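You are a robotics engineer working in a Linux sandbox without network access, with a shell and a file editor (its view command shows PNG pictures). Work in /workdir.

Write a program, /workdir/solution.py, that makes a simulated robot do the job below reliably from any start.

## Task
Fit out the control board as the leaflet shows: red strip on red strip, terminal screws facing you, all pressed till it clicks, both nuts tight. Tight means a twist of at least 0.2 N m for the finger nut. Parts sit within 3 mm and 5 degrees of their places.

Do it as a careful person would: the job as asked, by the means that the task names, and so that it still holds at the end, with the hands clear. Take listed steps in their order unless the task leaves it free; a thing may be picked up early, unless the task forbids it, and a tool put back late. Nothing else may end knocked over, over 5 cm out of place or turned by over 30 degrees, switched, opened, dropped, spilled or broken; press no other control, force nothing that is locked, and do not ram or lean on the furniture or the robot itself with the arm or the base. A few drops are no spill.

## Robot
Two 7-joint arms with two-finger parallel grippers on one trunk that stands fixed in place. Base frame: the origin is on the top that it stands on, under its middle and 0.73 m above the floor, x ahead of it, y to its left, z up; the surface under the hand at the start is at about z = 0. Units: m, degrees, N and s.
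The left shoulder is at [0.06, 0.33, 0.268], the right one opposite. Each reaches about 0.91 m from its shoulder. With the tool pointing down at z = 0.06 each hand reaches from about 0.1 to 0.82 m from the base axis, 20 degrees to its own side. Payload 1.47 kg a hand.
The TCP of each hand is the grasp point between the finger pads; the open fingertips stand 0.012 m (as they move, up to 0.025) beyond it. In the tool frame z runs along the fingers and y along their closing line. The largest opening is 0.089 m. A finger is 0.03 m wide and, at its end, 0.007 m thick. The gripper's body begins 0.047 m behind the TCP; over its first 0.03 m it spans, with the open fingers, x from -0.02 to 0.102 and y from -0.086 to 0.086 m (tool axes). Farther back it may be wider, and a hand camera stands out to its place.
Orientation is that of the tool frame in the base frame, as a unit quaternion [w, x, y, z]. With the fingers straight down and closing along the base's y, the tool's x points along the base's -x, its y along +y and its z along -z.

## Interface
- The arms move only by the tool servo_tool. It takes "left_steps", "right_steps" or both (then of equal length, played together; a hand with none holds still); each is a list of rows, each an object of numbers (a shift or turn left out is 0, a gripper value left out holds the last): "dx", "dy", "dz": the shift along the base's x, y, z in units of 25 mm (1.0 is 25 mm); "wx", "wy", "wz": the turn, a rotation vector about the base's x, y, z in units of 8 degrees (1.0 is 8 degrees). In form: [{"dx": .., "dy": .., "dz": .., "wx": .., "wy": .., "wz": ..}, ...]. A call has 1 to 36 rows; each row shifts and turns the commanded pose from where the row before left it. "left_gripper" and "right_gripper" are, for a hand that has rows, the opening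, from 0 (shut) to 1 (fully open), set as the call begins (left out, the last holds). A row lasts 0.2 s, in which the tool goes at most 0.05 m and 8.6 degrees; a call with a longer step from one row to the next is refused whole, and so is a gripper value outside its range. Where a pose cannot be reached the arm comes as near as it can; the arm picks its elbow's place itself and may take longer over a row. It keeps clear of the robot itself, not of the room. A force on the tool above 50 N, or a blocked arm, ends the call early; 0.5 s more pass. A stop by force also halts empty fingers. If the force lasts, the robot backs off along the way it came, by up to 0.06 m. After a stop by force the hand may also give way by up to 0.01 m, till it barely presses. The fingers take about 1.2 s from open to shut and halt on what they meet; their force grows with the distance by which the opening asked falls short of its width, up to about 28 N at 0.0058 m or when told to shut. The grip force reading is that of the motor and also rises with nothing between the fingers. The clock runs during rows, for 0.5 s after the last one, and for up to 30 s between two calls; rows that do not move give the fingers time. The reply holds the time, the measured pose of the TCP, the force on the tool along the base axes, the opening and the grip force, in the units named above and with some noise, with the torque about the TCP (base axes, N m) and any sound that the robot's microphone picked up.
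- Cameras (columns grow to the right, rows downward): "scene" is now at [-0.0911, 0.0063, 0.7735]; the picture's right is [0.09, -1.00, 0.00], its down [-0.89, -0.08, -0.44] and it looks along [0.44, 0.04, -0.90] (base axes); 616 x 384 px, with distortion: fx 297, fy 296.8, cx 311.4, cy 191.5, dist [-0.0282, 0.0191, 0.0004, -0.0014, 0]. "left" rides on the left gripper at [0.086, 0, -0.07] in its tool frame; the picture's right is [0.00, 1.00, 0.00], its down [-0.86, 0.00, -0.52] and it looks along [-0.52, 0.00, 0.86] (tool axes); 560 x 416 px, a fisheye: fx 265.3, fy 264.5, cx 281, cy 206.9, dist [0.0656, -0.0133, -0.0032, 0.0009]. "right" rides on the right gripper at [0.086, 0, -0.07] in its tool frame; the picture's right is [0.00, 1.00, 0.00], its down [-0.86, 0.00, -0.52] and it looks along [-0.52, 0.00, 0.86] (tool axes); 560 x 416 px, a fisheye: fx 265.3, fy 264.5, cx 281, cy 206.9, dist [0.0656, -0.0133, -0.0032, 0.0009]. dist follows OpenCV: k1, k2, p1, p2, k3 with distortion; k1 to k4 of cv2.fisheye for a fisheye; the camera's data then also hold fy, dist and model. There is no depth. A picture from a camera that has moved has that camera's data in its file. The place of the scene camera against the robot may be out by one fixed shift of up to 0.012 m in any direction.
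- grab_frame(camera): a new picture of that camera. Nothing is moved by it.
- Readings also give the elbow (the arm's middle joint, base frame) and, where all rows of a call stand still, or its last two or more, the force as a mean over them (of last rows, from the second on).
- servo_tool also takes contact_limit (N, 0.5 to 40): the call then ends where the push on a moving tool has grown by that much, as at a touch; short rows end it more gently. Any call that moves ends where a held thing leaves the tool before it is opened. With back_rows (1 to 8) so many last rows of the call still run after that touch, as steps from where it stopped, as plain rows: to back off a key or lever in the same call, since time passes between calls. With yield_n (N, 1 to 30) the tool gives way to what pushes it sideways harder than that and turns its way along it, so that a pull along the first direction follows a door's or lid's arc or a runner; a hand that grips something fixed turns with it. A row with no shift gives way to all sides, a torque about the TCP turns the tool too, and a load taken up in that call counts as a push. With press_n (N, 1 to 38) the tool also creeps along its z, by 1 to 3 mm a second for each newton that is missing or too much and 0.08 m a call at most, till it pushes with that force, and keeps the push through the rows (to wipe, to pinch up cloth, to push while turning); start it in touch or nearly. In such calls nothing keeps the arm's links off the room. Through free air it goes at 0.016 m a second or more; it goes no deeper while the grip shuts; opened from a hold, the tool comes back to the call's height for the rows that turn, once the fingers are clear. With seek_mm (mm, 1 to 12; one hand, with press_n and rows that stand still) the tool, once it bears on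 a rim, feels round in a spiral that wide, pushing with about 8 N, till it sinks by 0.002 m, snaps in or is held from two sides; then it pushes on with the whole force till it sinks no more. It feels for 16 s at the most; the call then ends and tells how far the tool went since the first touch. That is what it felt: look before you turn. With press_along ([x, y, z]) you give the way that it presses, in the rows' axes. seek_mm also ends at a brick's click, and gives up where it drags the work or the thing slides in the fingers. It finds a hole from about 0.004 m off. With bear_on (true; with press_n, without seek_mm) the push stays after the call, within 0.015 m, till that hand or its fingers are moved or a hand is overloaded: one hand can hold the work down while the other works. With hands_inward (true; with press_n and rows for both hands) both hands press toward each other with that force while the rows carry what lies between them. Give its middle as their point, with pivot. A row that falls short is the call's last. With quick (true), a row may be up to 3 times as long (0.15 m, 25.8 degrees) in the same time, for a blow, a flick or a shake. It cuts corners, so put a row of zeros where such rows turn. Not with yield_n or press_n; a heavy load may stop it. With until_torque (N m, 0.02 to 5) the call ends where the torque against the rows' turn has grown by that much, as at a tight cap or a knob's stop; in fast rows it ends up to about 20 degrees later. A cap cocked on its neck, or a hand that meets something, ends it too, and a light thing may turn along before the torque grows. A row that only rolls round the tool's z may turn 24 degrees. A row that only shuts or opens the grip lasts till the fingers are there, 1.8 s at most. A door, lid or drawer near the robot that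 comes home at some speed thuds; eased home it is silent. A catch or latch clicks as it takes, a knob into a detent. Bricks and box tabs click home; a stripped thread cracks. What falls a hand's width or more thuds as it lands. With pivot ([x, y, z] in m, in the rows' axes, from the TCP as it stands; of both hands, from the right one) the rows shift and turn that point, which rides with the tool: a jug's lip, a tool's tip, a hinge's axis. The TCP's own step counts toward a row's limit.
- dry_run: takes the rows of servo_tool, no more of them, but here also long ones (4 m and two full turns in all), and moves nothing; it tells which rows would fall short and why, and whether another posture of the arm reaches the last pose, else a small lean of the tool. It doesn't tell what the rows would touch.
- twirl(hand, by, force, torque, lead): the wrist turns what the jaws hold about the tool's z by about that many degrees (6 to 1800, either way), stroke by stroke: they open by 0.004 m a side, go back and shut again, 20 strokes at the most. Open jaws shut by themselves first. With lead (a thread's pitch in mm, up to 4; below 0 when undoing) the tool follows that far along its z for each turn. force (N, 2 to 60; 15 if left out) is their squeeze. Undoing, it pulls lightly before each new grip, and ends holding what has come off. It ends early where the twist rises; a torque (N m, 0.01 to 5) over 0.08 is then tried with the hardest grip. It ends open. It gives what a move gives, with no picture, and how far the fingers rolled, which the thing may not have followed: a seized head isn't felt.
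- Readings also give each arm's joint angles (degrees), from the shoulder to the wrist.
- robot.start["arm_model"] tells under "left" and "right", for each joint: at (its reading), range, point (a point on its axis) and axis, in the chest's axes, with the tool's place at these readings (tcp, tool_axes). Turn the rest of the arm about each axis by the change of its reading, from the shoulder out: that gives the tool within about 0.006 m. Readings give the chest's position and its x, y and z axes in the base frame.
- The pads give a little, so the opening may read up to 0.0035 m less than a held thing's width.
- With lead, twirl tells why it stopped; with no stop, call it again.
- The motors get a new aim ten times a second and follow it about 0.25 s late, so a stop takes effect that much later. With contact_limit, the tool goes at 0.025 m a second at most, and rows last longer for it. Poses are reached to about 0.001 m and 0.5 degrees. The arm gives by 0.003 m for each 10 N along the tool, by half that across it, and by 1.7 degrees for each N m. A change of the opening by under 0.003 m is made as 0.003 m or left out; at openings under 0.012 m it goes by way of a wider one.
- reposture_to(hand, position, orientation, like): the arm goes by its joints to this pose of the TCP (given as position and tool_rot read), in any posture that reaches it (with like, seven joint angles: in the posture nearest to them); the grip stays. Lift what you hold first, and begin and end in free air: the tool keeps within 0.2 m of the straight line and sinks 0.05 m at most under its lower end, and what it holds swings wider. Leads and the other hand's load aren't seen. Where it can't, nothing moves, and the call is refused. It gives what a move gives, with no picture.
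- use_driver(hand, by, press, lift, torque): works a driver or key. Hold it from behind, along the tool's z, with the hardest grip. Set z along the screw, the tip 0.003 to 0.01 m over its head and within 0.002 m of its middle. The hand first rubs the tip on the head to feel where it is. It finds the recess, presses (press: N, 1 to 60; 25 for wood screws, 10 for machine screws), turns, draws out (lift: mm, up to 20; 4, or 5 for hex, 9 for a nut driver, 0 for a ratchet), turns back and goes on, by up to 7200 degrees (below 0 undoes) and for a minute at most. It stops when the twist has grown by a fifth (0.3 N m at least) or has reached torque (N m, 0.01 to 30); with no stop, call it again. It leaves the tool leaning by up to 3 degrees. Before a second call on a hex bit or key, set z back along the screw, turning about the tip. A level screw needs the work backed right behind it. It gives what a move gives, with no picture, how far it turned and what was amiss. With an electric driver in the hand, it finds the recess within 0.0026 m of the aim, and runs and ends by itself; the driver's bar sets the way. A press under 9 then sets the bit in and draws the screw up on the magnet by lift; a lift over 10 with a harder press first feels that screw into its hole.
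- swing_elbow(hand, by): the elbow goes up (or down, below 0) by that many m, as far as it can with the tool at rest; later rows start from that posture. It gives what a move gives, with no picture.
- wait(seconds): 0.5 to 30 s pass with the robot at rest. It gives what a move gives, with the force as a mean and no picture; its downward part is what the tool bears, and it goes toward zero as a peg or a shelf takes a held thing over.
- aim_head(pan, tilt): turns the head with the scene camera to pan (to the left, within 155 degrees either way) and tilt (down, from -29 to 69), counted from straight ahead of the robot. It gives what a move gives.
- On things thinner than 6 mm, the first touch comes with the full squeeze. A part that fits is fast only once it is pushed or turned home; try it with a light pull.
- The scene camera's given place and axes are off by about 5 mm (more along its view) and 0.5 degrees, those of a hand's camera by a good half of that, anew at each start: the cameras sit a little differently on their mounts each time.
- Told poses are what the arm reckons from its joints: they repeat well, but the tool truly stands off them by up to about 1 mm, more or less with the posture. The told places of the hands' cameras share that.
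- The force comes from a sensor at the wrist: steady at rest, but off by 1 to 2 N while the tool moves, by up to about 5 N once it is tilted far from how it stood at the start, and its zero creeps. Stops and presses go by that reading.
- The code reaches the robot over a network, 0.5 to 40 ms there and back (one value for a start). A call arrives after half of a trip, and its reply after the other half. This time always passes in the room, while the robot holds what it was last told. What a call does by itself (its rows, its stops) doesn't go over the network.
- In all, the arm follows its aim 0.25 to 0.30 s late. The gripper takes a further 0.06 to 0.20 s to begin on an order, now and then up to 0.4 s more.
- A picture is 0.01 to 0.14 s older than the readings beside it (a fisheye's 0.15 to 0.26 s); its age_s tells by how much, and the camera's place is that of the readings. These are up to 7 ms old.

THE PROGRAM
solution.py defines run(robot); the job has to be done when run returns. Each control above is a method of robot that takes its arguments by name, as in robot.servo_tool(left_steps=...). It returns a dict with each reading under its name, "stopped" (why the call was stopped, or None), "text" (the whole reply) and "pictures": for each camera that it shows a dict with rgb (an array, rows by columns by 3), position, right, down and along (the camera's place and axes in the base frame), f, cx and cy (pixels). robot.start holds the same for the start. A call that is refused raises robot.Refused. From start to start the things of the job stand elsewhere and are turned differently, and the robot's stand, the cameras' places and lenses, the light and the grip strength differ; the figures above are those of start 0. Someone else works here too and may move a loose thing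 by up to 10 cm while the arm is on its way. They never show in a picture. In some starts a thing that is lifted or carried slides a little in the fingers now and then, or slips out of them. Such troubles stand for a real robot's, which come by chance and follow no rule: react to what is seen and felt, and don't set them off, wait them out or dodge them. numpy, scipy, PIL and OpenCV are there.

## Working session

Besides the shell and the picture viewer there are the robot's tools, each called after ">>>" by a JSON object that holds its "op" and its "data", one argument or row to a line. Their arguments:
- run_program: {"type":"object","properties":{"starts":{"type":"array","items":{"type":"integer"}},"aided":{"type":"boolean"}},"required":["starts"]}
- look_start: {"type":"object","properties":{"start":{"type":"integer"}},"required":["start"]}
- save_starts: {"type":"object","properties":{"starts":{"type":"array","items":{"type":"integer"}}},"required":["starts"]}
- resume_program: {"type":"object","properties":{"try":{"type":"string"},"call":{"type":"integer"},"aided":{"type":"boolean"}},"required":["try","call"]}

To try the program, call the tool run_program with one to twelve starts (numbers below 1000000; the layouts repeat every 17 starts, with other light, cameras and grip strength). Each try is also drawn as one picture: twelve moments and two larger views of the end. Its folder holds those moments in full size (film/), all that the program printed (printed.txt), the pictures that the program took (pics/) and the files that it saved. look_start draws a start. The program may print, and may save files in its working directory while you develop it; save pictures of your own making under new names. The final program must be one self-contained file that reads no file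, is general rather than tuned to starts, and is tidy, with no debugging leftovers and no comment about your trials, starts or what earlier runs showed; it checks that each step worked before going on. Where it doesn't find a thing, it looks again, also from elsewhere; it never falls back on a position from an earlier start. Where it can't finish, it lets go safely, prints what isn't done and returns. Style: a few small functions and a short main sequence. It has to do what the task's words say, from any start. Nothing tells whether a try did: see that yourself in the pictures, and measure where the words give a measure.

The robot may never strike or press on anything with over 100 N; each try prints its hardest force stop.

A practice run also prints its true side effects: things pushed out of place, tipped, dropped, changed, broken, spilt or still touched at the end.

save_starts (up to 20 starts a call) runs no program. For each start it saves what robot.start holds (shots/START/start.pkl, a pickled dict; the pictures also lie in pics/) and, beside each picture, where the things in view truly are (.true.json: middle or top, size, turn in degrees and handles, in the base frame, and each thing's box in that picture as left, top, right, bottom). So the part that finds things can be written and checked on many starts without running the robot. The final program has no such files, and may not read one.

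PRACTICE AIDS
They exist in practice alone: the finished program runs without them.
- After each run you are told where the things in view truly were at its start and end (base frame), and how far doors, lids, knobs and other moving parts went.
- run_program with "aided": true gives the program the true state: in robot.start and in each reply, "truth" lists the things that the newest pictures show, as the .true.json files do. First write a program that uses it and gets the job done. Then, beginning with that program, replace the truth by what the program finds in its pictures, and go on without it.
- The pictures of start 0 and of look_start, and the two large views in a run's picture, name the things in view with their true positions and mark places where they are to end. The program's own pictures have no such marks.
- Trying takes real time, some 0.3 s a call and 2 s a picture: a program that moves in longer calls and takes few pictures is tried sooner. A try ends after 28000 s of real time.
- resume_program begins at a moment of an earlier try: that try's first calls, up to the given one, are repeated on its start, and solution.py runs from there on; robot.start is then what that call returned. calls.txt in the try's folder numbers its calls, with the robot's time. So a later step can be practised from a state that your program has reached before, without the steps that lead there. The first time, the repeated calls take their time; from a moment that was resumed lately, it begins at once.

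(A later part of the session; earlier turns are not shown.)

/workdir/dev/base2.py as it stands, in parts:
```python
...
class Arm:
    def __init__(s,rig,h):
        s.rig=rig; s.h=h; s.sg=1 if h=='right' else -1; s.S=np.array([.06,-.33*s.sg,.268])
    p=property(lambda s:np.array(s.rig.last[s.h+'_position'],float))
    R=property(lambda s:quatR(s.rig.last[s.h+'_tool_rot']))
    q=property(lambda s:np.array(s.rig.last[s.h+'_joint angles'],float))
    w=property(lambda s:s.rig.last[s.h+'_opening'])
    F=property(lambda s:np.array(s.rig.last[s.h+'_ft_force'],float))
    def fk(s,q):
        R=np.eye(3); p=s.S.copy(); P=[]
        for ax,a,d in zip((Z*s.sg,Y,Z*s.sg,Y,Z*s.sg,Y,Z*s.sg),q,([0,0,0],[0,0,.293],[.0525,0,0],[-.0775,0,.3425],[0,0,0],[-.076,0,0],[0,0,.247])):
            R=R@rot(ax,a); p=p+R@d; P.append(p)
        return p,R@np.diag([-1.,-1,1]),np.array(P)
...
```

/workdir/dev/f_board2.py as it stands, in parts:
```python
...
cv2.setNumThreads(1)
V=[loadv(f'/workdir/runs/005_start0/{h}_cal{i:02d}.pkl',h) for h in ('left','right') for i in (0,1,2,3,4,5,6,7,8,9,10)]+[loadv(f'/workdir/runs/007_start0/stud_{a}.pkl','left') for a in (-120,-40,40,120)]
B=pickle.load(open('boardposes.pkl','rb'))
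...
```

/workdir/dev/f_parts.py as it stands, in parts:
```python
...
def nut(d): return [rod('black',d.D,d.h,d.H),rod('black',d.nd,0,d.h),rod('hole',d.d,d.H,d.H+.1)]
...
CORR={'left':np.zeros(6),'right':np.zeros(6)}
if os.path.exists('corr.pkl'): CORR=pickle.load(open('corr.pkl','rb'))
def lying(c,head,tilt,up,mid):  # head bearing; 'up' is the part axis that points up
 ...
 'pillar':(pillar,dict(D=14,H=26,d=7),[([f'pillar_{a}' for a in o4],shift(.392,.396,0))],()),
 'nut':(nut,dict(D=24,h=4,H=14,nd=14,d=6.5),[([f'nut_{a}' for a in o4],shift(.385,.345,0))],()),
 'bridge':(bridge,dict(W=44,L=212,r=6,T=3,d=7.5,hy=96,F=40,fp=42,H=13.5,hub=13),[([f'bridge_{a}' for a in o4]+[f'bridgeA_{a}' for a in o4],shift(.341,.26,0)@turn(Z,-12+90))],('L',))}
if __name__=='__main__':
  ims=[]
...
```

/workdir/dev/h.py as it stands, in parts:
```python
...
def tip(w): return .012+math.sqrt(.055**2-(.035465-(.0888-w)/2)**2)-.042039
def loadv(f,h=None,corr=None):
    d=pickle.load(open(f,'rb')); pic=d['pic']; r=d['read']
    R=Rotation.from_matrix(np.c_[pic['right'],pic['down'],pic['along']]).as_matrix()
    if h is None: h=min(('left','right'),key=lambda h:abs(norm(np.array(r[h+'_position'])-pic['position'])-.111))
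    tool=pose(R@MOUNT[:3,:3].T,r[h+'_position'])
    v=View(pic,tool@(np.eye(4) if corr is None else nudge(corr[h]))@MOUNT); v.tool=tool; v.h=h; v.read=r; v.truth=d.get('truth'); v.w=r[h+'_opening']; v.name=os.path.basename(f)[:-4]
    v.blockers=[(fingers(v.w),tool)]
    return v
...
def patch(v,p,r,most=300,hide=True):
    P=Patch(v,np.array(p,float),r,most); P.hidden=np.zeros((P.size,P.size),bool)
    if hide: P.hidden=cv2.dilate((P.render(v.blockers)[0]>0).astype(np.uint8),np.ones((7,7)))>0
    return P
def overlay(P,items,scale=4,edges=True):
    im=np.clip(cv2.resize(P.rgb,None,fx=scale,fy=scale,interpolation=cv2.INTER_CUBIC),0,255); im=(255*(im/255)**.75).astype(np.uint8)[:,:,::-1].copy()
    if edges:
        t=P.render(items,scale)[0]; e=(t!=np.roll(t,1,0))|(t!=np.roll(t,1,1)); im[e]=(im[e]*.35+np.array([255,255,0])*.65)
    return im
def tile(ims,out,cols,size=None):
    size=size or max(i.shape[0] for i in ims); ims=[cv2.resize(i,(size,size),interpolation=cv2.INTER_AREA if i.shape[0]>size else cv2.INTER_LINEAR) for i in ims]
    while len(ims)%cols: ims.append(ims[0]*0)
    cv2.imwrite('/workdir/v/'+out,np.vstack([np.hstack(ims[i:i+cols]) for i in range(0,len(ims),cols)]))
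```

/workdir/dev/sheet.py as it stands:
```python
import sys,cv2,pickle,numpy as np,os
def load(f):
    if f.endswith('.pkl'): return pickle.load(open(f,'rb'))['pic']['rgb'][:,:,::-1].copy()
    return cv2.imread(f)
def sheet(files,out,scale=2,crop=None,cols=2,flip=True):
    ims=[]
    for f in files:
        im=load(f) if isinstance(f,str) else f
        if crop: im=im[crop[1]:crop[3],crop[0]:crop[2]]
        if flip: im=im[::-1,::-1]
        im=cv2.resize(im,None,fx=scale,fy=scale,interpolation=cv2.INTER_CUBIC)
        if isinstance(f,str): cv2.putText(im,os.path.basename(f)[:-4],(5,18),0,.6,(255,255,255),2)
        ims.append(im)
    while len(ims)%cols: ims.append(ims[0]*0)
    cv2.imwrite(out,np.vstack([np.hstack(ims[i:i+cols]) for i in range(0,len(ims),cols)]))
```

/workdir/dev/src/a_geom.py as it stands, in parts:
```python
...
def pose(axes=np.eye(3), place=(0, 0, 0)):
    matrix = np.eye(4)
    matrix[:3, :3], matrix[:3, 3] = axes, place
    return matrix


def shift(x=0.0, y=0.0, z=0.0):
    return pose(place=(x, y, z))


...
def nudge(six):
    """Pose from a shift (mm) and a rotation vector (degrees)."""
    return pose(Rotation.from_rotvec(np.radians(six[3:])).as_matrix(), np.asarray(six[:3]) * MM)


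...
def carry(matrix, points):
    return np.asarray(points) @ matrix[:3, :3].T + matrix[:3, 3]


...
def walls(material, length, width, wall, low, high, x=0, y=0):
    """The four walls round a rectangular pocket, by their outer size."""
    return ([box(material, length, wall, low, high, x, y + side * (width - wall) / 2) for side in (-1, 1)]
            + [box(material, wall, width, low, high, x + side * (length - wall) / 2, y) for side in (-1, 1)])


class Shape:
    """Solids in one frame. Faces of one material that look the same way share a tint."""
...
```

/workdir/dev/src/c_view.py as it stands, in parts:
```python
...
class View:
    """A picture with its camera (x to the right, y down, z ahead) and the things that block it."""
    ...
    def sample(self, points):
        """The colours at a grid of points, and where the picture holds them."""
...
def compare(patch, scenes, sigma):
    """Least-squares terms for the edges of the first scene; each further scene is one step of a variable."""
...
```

View /workdir/v/a.png

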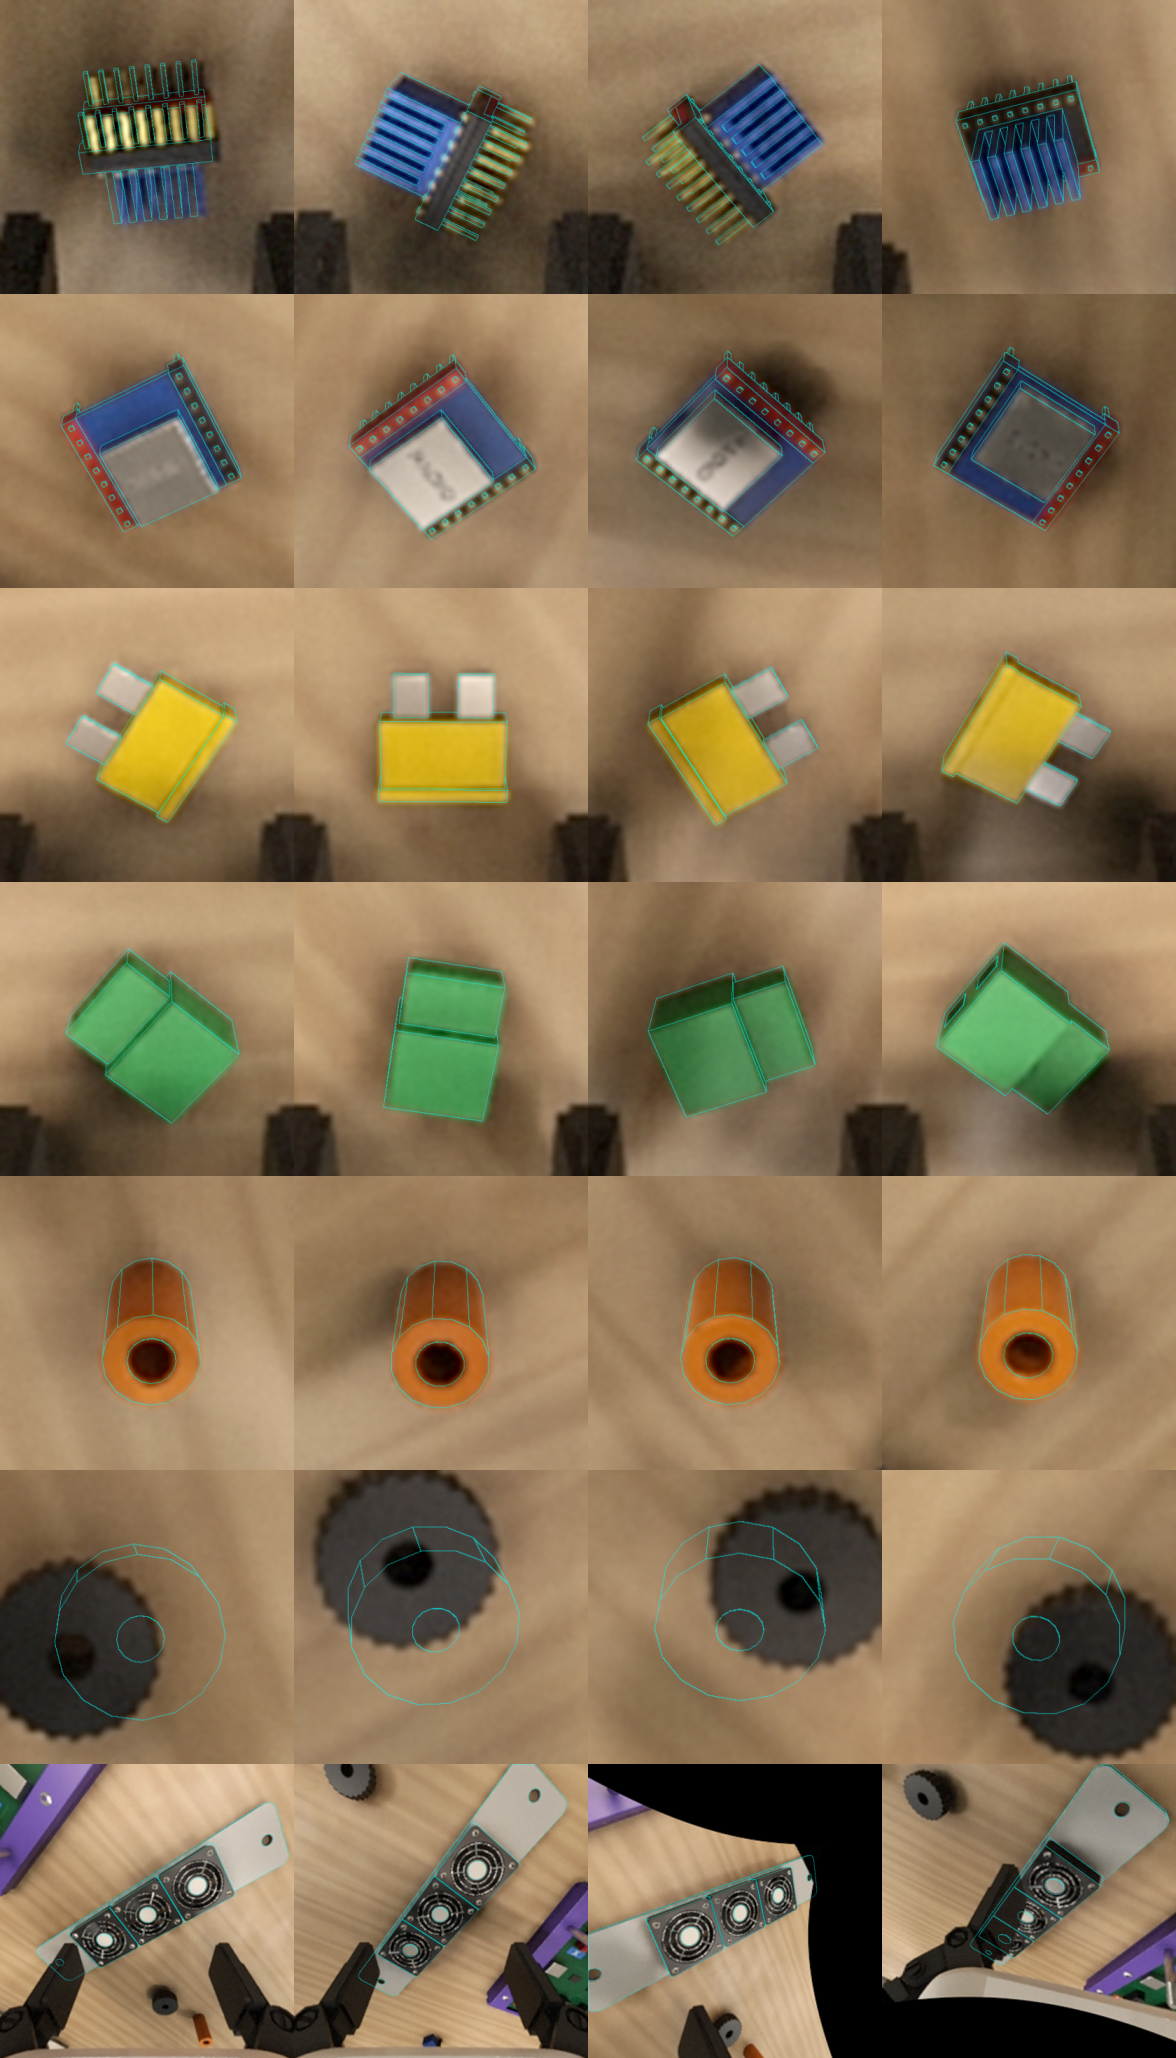

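```bash
cd /workdir/dev; python - <<'EOF'
import json,glob,pickle
for s in range(17):
    T={}
    for c in ('scene','left','right'):
        for t in json.load(open(f'/workdir/shots/{s}/pics/000_{c}.true.json'))['things']: T[tuple(t['centre'])]=t
    print(s,[(t['name'],t['centre'],t['size'],t['yaw']) for t in T.values() if 'leaf' in t['name']],end='; ')
seen={}
for f in glob.glob('/workdir/runs/00[57]*/*.pkl'):
    d=pickle.load(open(f,'rb'))
    for t in (d.get('truth') or []):
        if 'nut' in t['name'] or 'leaf' in t['name'] or t['name'].split()[-1] not in ('driver','fuse','block','pillar','module','bridge'): seen[t['name'],tuple(t['centre'])]=t
for t in seen.values(): print(t)
EOF
cat > t_top.py <<'EOF'
exec(open('/workdir/dev/h.py').read())
ims=[]
gx,gy=np.meshgrid(np.arange(.85,-.1,-.003),np.arange(.7,-.7,-.003),indexing='ij'); G=np.dstack([gx,gy,0*gx])
for s in (0,2,3,7,12,14):
    st=pickle.load(open(f'/workdir/shots/{s}/start.pkl','rb')); pic=st['pictures']['scene']
    v=View(pic,pose(np.c_[pic['right'],pic['down'],pic['along']],pic['position'])); ims.append(np.clip(v.sample(G)[0],0,255).astype(np.uint8)[:,:,::-1])
a=np.vstack([np.hstack(ims[:3]),np.hstack(ims[3:])])
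exec(open('sheet.py').read()); sheet([f'/workdir/runs/005_start0/{n}.pkl' for n in ('left_post0','left_post1','right_post1')],'/workdir/v/c.png',scale=1,cols=3,flip=False)
b=cv2.imread('/workdir/v/c.png'); a=cv2.resize(a,(b.shape[1],a.shape[0]*b.shape[1]//a.shape[1]))
cv2.imwrite('/workdir/v/a.png',np.vstack([a,b]))
EOF
python t_top.py
```

```text
0 []; 1 []; 2 []; 3 []; 4 []; 5 []; 6 []; 7 []; 8 []; 9 []; 10 []; 11 []; 12 []; 13 []; 14 []; 15 []; 16 []; 
```

View /workdir/v/a.png

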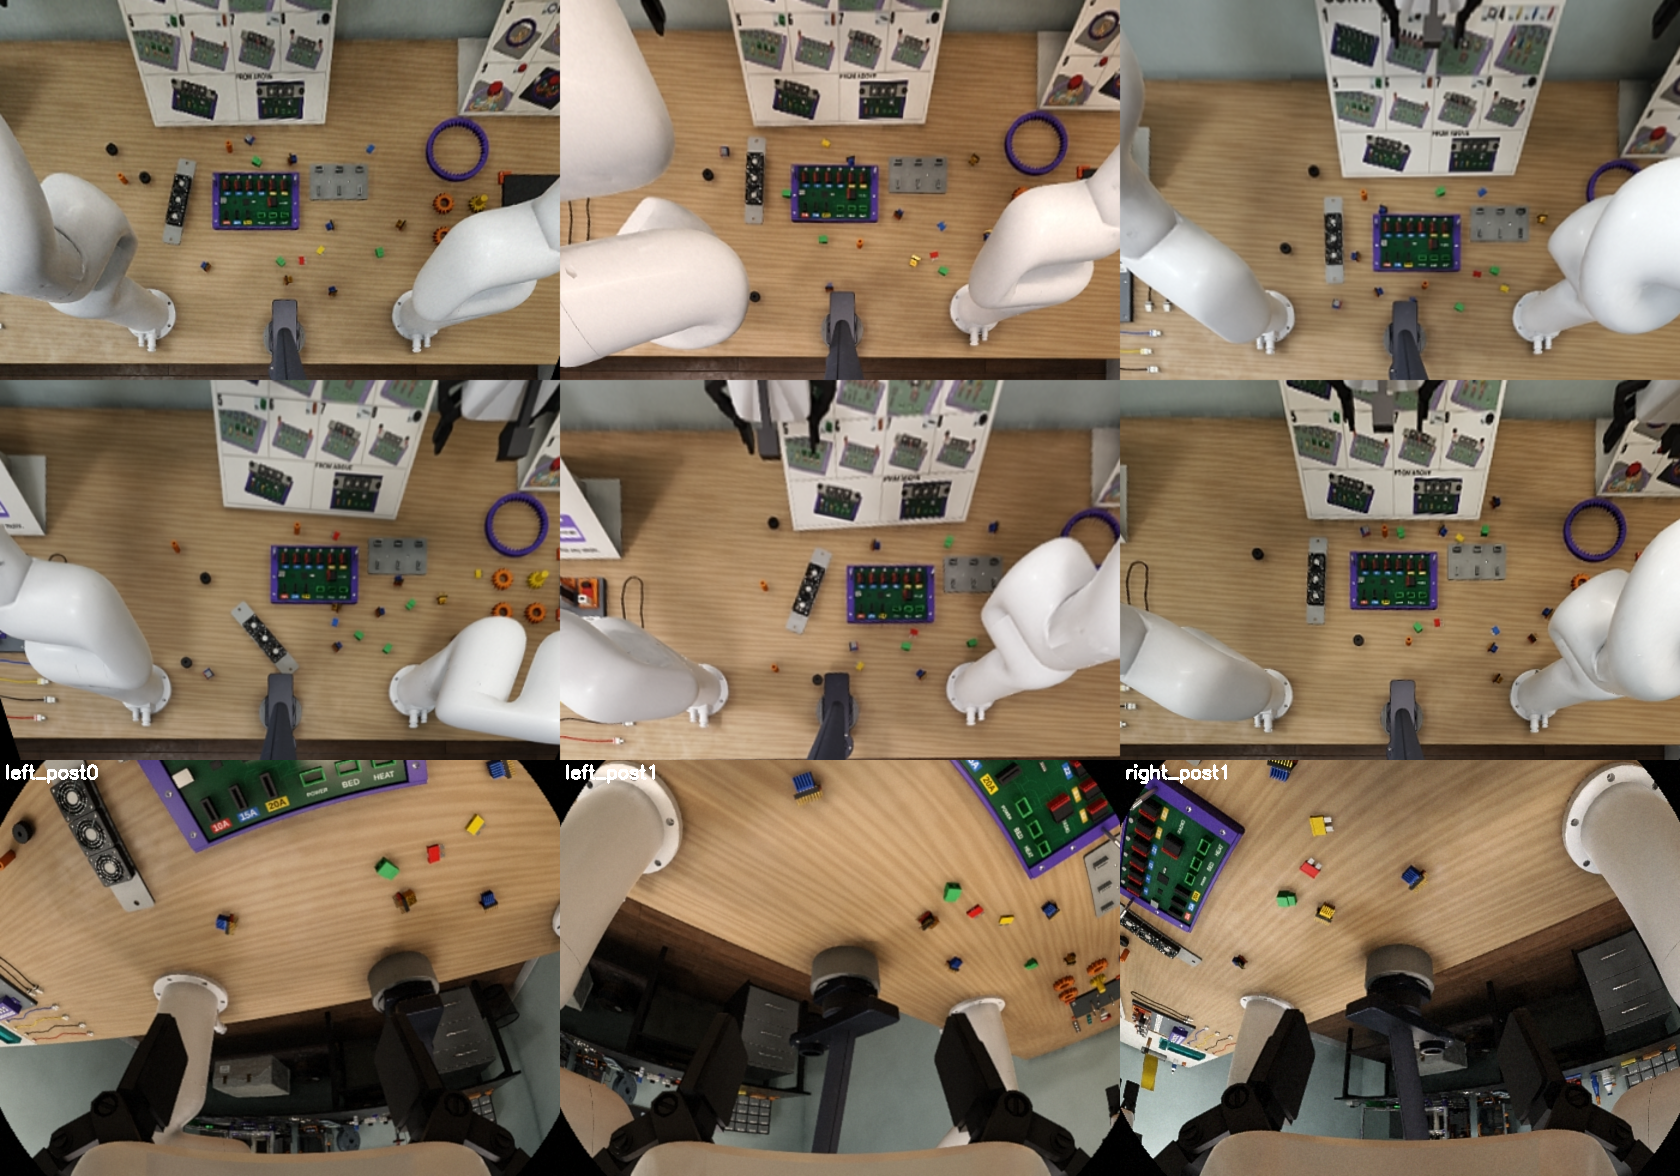

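```bash
cd /workdir/dev; cat > t_fing.py <<'EOF'
exec(open('/workdir/dev/h.py').read())
CORR=pickle.load(open('corr.pkl','rb')); CORR['left'][2]+=1.1; CORR['right'][2]+=1.1
R7='/workdir/runs/007_start0/'
def fingers2(w):
    e=tip(w)/MM; g=w/MM/2; S=[]
    for s in (-1,1):
        S+=[box('black',30,6.5,e-55,e,0,s*(g+3.25)),box('black',14,12,e-50,e-16,0,s*(g+6)),box('black',24,20,e-65,e-40,0,s*(g+16))]
    return Shape(S)
ims=[]
for n,h in (('drv_hoA32','left'),('drv_hoA30','left'),('term_hoA31','right'),('term_hoA32','right')):
    v=loadv(R7+n+'.pkl',corr=CORR); r=v.read; q=r[h+'_tool_rot']; T=pose(Rotation.from_quat([*q[1:],q[0]]).as_matrix(),r[h+'_position'])
    P=patch(v,carry(T,[0,0,-.015]),.055); ims.append(overlay(P,[(fingers2(r[h+'_opening']),T)],4)[::-1,::-1])
for n in ('drv_held','term_pick3','drv_0','nut_40'):
    v=loadv(R7+n+'.pkl',corr=CORR); P=patch(v,carry(v.tool,[0.01,0,-.005]),.04 if v.w<.05 else .075); ims.append(overlay(P,[(fingers2(v.w),v.tool)],4))
tile(ims,'a.png',4,480)
EOF
python t_fing.py
```

```text
(no output)
```

View /workdir/v/a.png

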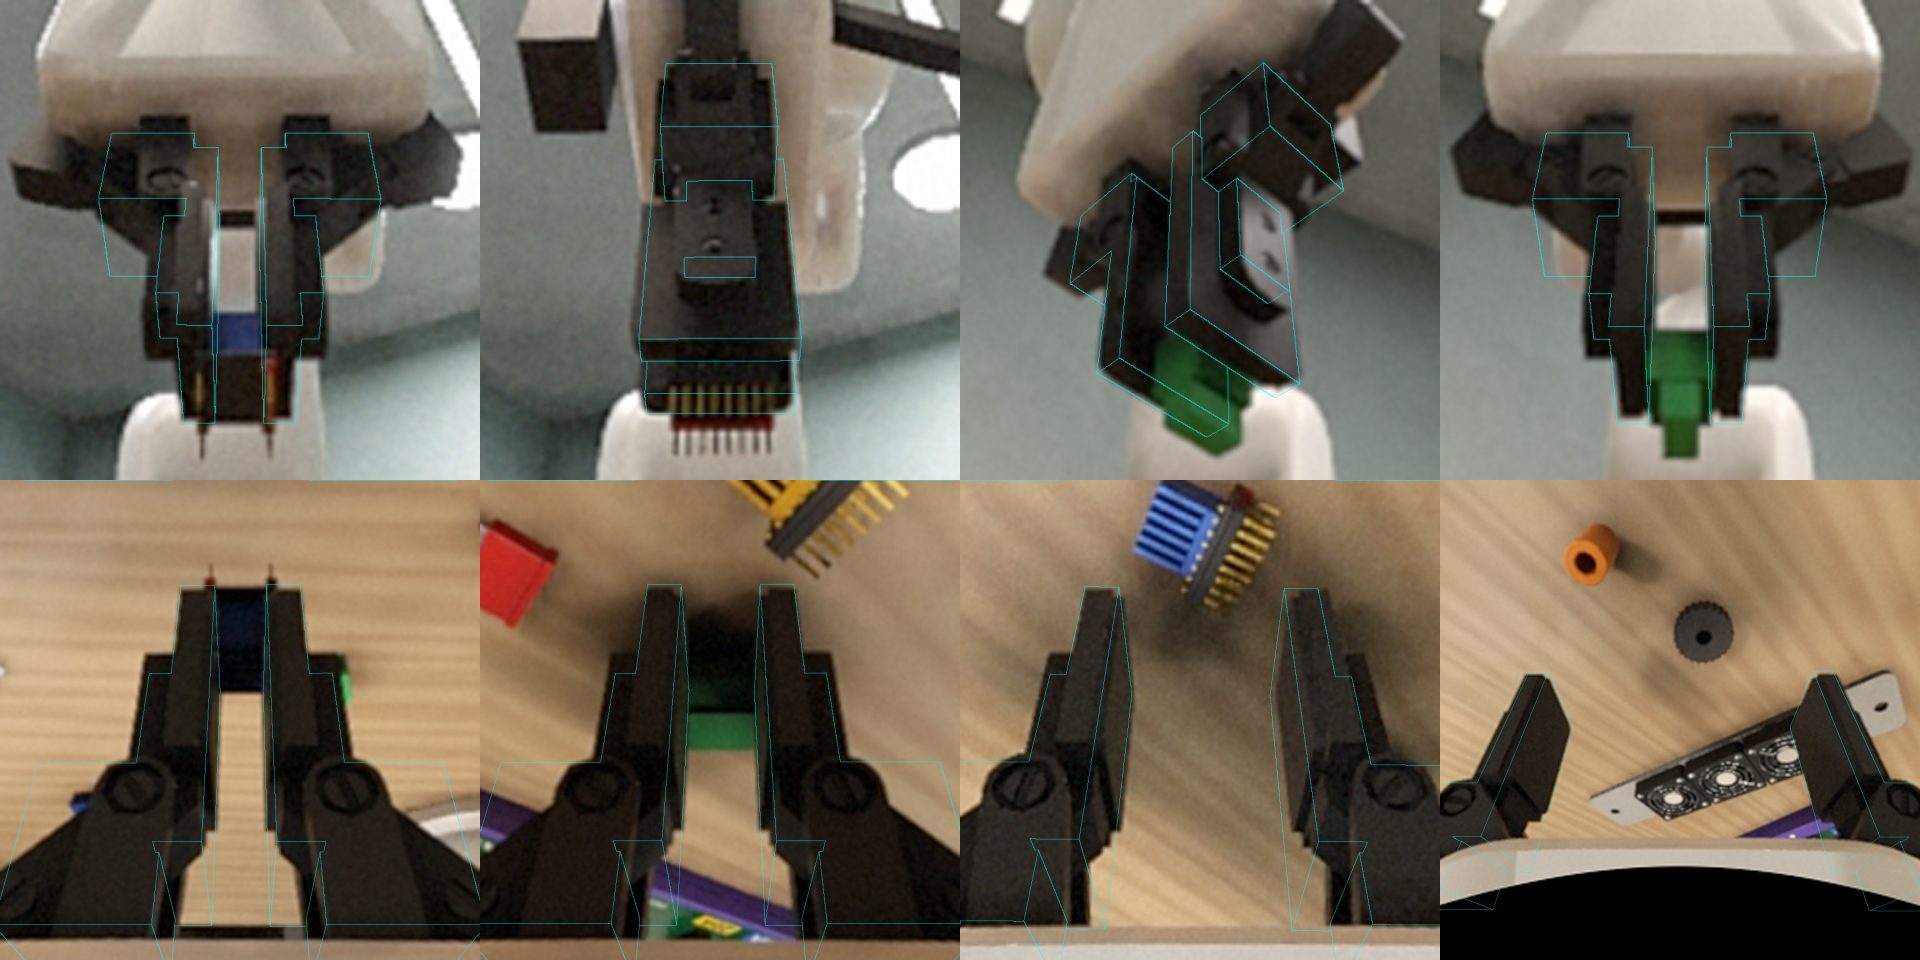

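```bash
cd /workdir/dev; sed -i "s/shift(.385,.345,0)/shift(.3955,.3415,0)/" f_parts.py; export OMP_NUM_THREADS=1 OPENBLAS_NUM_THREADS=1; cat > t_nut.py <<'EOF'
src=open('f_parts.py').read(); exec(src[:src.index("if __name__")])
for k in CORR: CORR[k][2]+=1.1
V=[loadv(R7+f'nut_{a}.pkl',corr=CORR) for a in o4]+[loadv(R7+f'bridge_{a}.pkl',corr=CORR) for a in o4]
D=dict(D=24,h=4,H=14,nd=14,d=6.5); mk=lambda D:Shape(nut(types.SimpleNamespace(**D))); S=mk(D)
best=max(((compare(patch(V[0],[x,y,.007],.02),[[(S,shift(x,y,0))]]*2,3)[2]+compare(patch(V[1],[x,y,.007],.02),[[(S,shift(x,y,0))]]*2,3)[2],x,y) for x in np.arange(.375,.41,.003) for y in np.arange(.325,.36,.003))); print(best)
P=[patch(v,[best[1],best[2],.007],.022) for v in V]; K=['D','h','H','d']
sc=lambda x,p:[(mk({**D,**{k:D[k]+v for k,v in zip(K,x)}}),shift(best[1]+x[4]*MM,best[2]+x[5]*MM,0))]
x,g=fit(P,sc,[.3]*6,[3]*6,(3,2,1.5,1,1,.7,.7,.7,.7)); print(x)
ims=[overlay(p,sc(x,p),5) for p in P[:2]]+[overlay(p,sc(x,p),5,False) for p in P[4:]]
# plate
def plate(d): return Shape([box('grey',d['L'],d['W'],0,d['T'])]+[s for i in (-1,0,1) for s in walls('grey',21,7.6,2.2,d['T'],d['H'],d['fx'],i*d['p'])+walls('grey',11,18,1.6,d['T'],d['H'],d['tx'],i*d['p'])])
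D=dict(L=90,W=140,T=4,H=12,fx=-24,tx=28,p=52); K=list(D)
V=[loadv(f'/workdir/runs/005_start0/{n}.pkl',corr=CORR) for n in ('pick0','pick1','right_cal00','left_cal07','right_cal08','right_cal11')]
P=[patch(v,[.39,-.135,.007],.09) for v in V]
sc=lambda x,p:[(plate({k:D[k]+v for k,v in zip(K,x)}),shift(.39,-.135,0)@nudge([x[7],x[8],0,0,0,x[9]]))]
x,g=fit(P,sc,[.5]*10,[8]*10,(8,8,6,4,4,3,2,1.5,1,1,.7,.7)); print({k:round(D[k]+v,1) for k,v in zip(K,x.tolist())},x[7:])
ims+=[overlay(p,sc(x,p),2) for p in P]
tile(ims,'a.png',6,320)
EOF
python t_nut.py; python - <<'EOF'
import pickle,numpy as np
for s in list(range(17))+[17,29,46]:
    st=pickle.load(open(f'/workdir/shots/{s}/start.pkl','rb')); print(s,*[(np.round(st[h+'_position'],2).tolist(),np.round(st[h+'_joint angles']).astype(int).tolist()) for h in ('left','right')])
EOF
```

```text
(np.float64(4874.217136070911), np.float64(0.396), np.float64(0.343))
[ 1.68 -0.29 -1.88  0.54  0.98  0.77]
{'L': 88.7, 'W': 144.9, 'T': 2.7, 'H': 9.9, 'fx': -24.9, 'tx': 27.9, 'p': 49.7} [-0.09  0.06  0.13]
0 ([0.45, 0.46, 0.34], [-64, -17, 39, 112, 11, 82, 153]) ([0.5, -0.03, 0.34], [11, 12, 26, 84, -5, 85, -143])
1 ([0.37, 0.11, 0.32], [61, -21, -22, 121, -8, 79, -138]) ([0.4, -0.22, 0.3], [78, -37, -46, 127, -26, 82, -138])
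2 ([0.36, 0.29, 0.37], [-54, -48, 36, 123, 26, 98, 156]) ([0.53, -0.04, 0.27], [6, 17, 30, 90, -9, 75, -142])
3 ([0.46, -0.03, 0.27], [36, 12, 7, 95, -2, 73, -137]) ([0.4, -0.39, 0.34], [-57, -33, 34, 122, 18, 86, 151])
4 ([0.45, 0.37, 0.29], [-59, -25, 44, 123, 18, 76, 158]) ([0.38, -0.08, 0.34], [41, -13, -2, 112, 0, 81, -141])
5 ([0.42, 0.19, 0.31], [39, -19, -15, 121, -5, 77, -154]) ([0.43, -0.18, 0.26], [82, -26, -52, 127, -21, 71, -139])
6 ([0.44, 0.14, 0.28], [40, -10, -13, 119, -2, 72, -152]) ([0.41, -0.21, 0.29], [79, -33, -48, 126, -24, 78, -138])
7 ([0.53, 0.04, 0.29], [6, 17, 31, 88, -9, 77, -142]) ([0.37, -0.28, 0.31], [71, -50, -41, 132, -30, 90, -138])
8 ([0.38, 0.11, 0.34], [61, -20, -21, 118, -7, 81, -138]) ([0.41, -0.22, 0.29], [78, -35, -47, 128, -26, 79, -138])
9 ([0.41, 0.22, 0.32], [37, -24, -16, 125, -7, 78, -156]) ([0.43, -0.17, 0.27], [82, -25, -51, 124, -20, 74, -140])
10 ([0.45, 0.29, 0.33], [67, -29, -48, 117, -21, 83, -155]) ([0.37, -0.14, 0.35], [59, -24, -21, 119, -9, 84, -139])
11 ([0.36, 0.16, 0.36], [61, -28, -23, 119, -11, 88, -139]) ([0.37, -0.13, 0.36], [59, -23, -20, 116, -8, 86, -140])
12 ([0.38, 0.08, 0.29], [40, -13, -2, 121, 0, 72, -142]) ([0.3, -0.65, 0.26], [-60, -14, 6, 127, 2, 67, 125])
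13 ([0.46, -0.03, 0.3], [31, 12, 12, 91, -3, 77, -136]) ([0.36, -0.3, 0.32], [69, -53, -39, 132, -30, 93, -139])
14 ([0.39, 0.03, 0.33], [32, -6, 10, 106, 1, 80, -138]) ([0.43, -0.39, 0.26], [-57, -26, 42, 130, 18, 71, 155])
15 ([0.38, 0.09, 0.29], [48, -16, -10, 123, -3, 73, -141]) ([0.42, -0.2, 0.29], [80, -31, -48, 125, -23, 78, -139])
16 ([0.43, 0.25, 0.29], [73, -33, -48, 125, -24, 79, -145]) ([0.39, -0.06, 0.3], [36, -10, 4, 116, 1, 74, -141])
17 ([0.34, 0.32, 0.36], [57, -50, -31, 127, -24, 98, -148]) ([0.49, 0.01, 0.28], [22, 14, 18, 91, -4, 75, -139])
29 ([0.45, 0.12, 0.26], [51, -7, -22, 120, -3, 67, -149]) ([0.51, -0.35, 0.27], [-85, 47, 107, 112, -44, 87, -148])
46 ([0.45, 0.09, 0.28], [29, -3, 3, 112, 0, 71, -148]) ([0.3, -0.65, 0.27], [-59, -15, 5, 125, 1, 70, 125])
```

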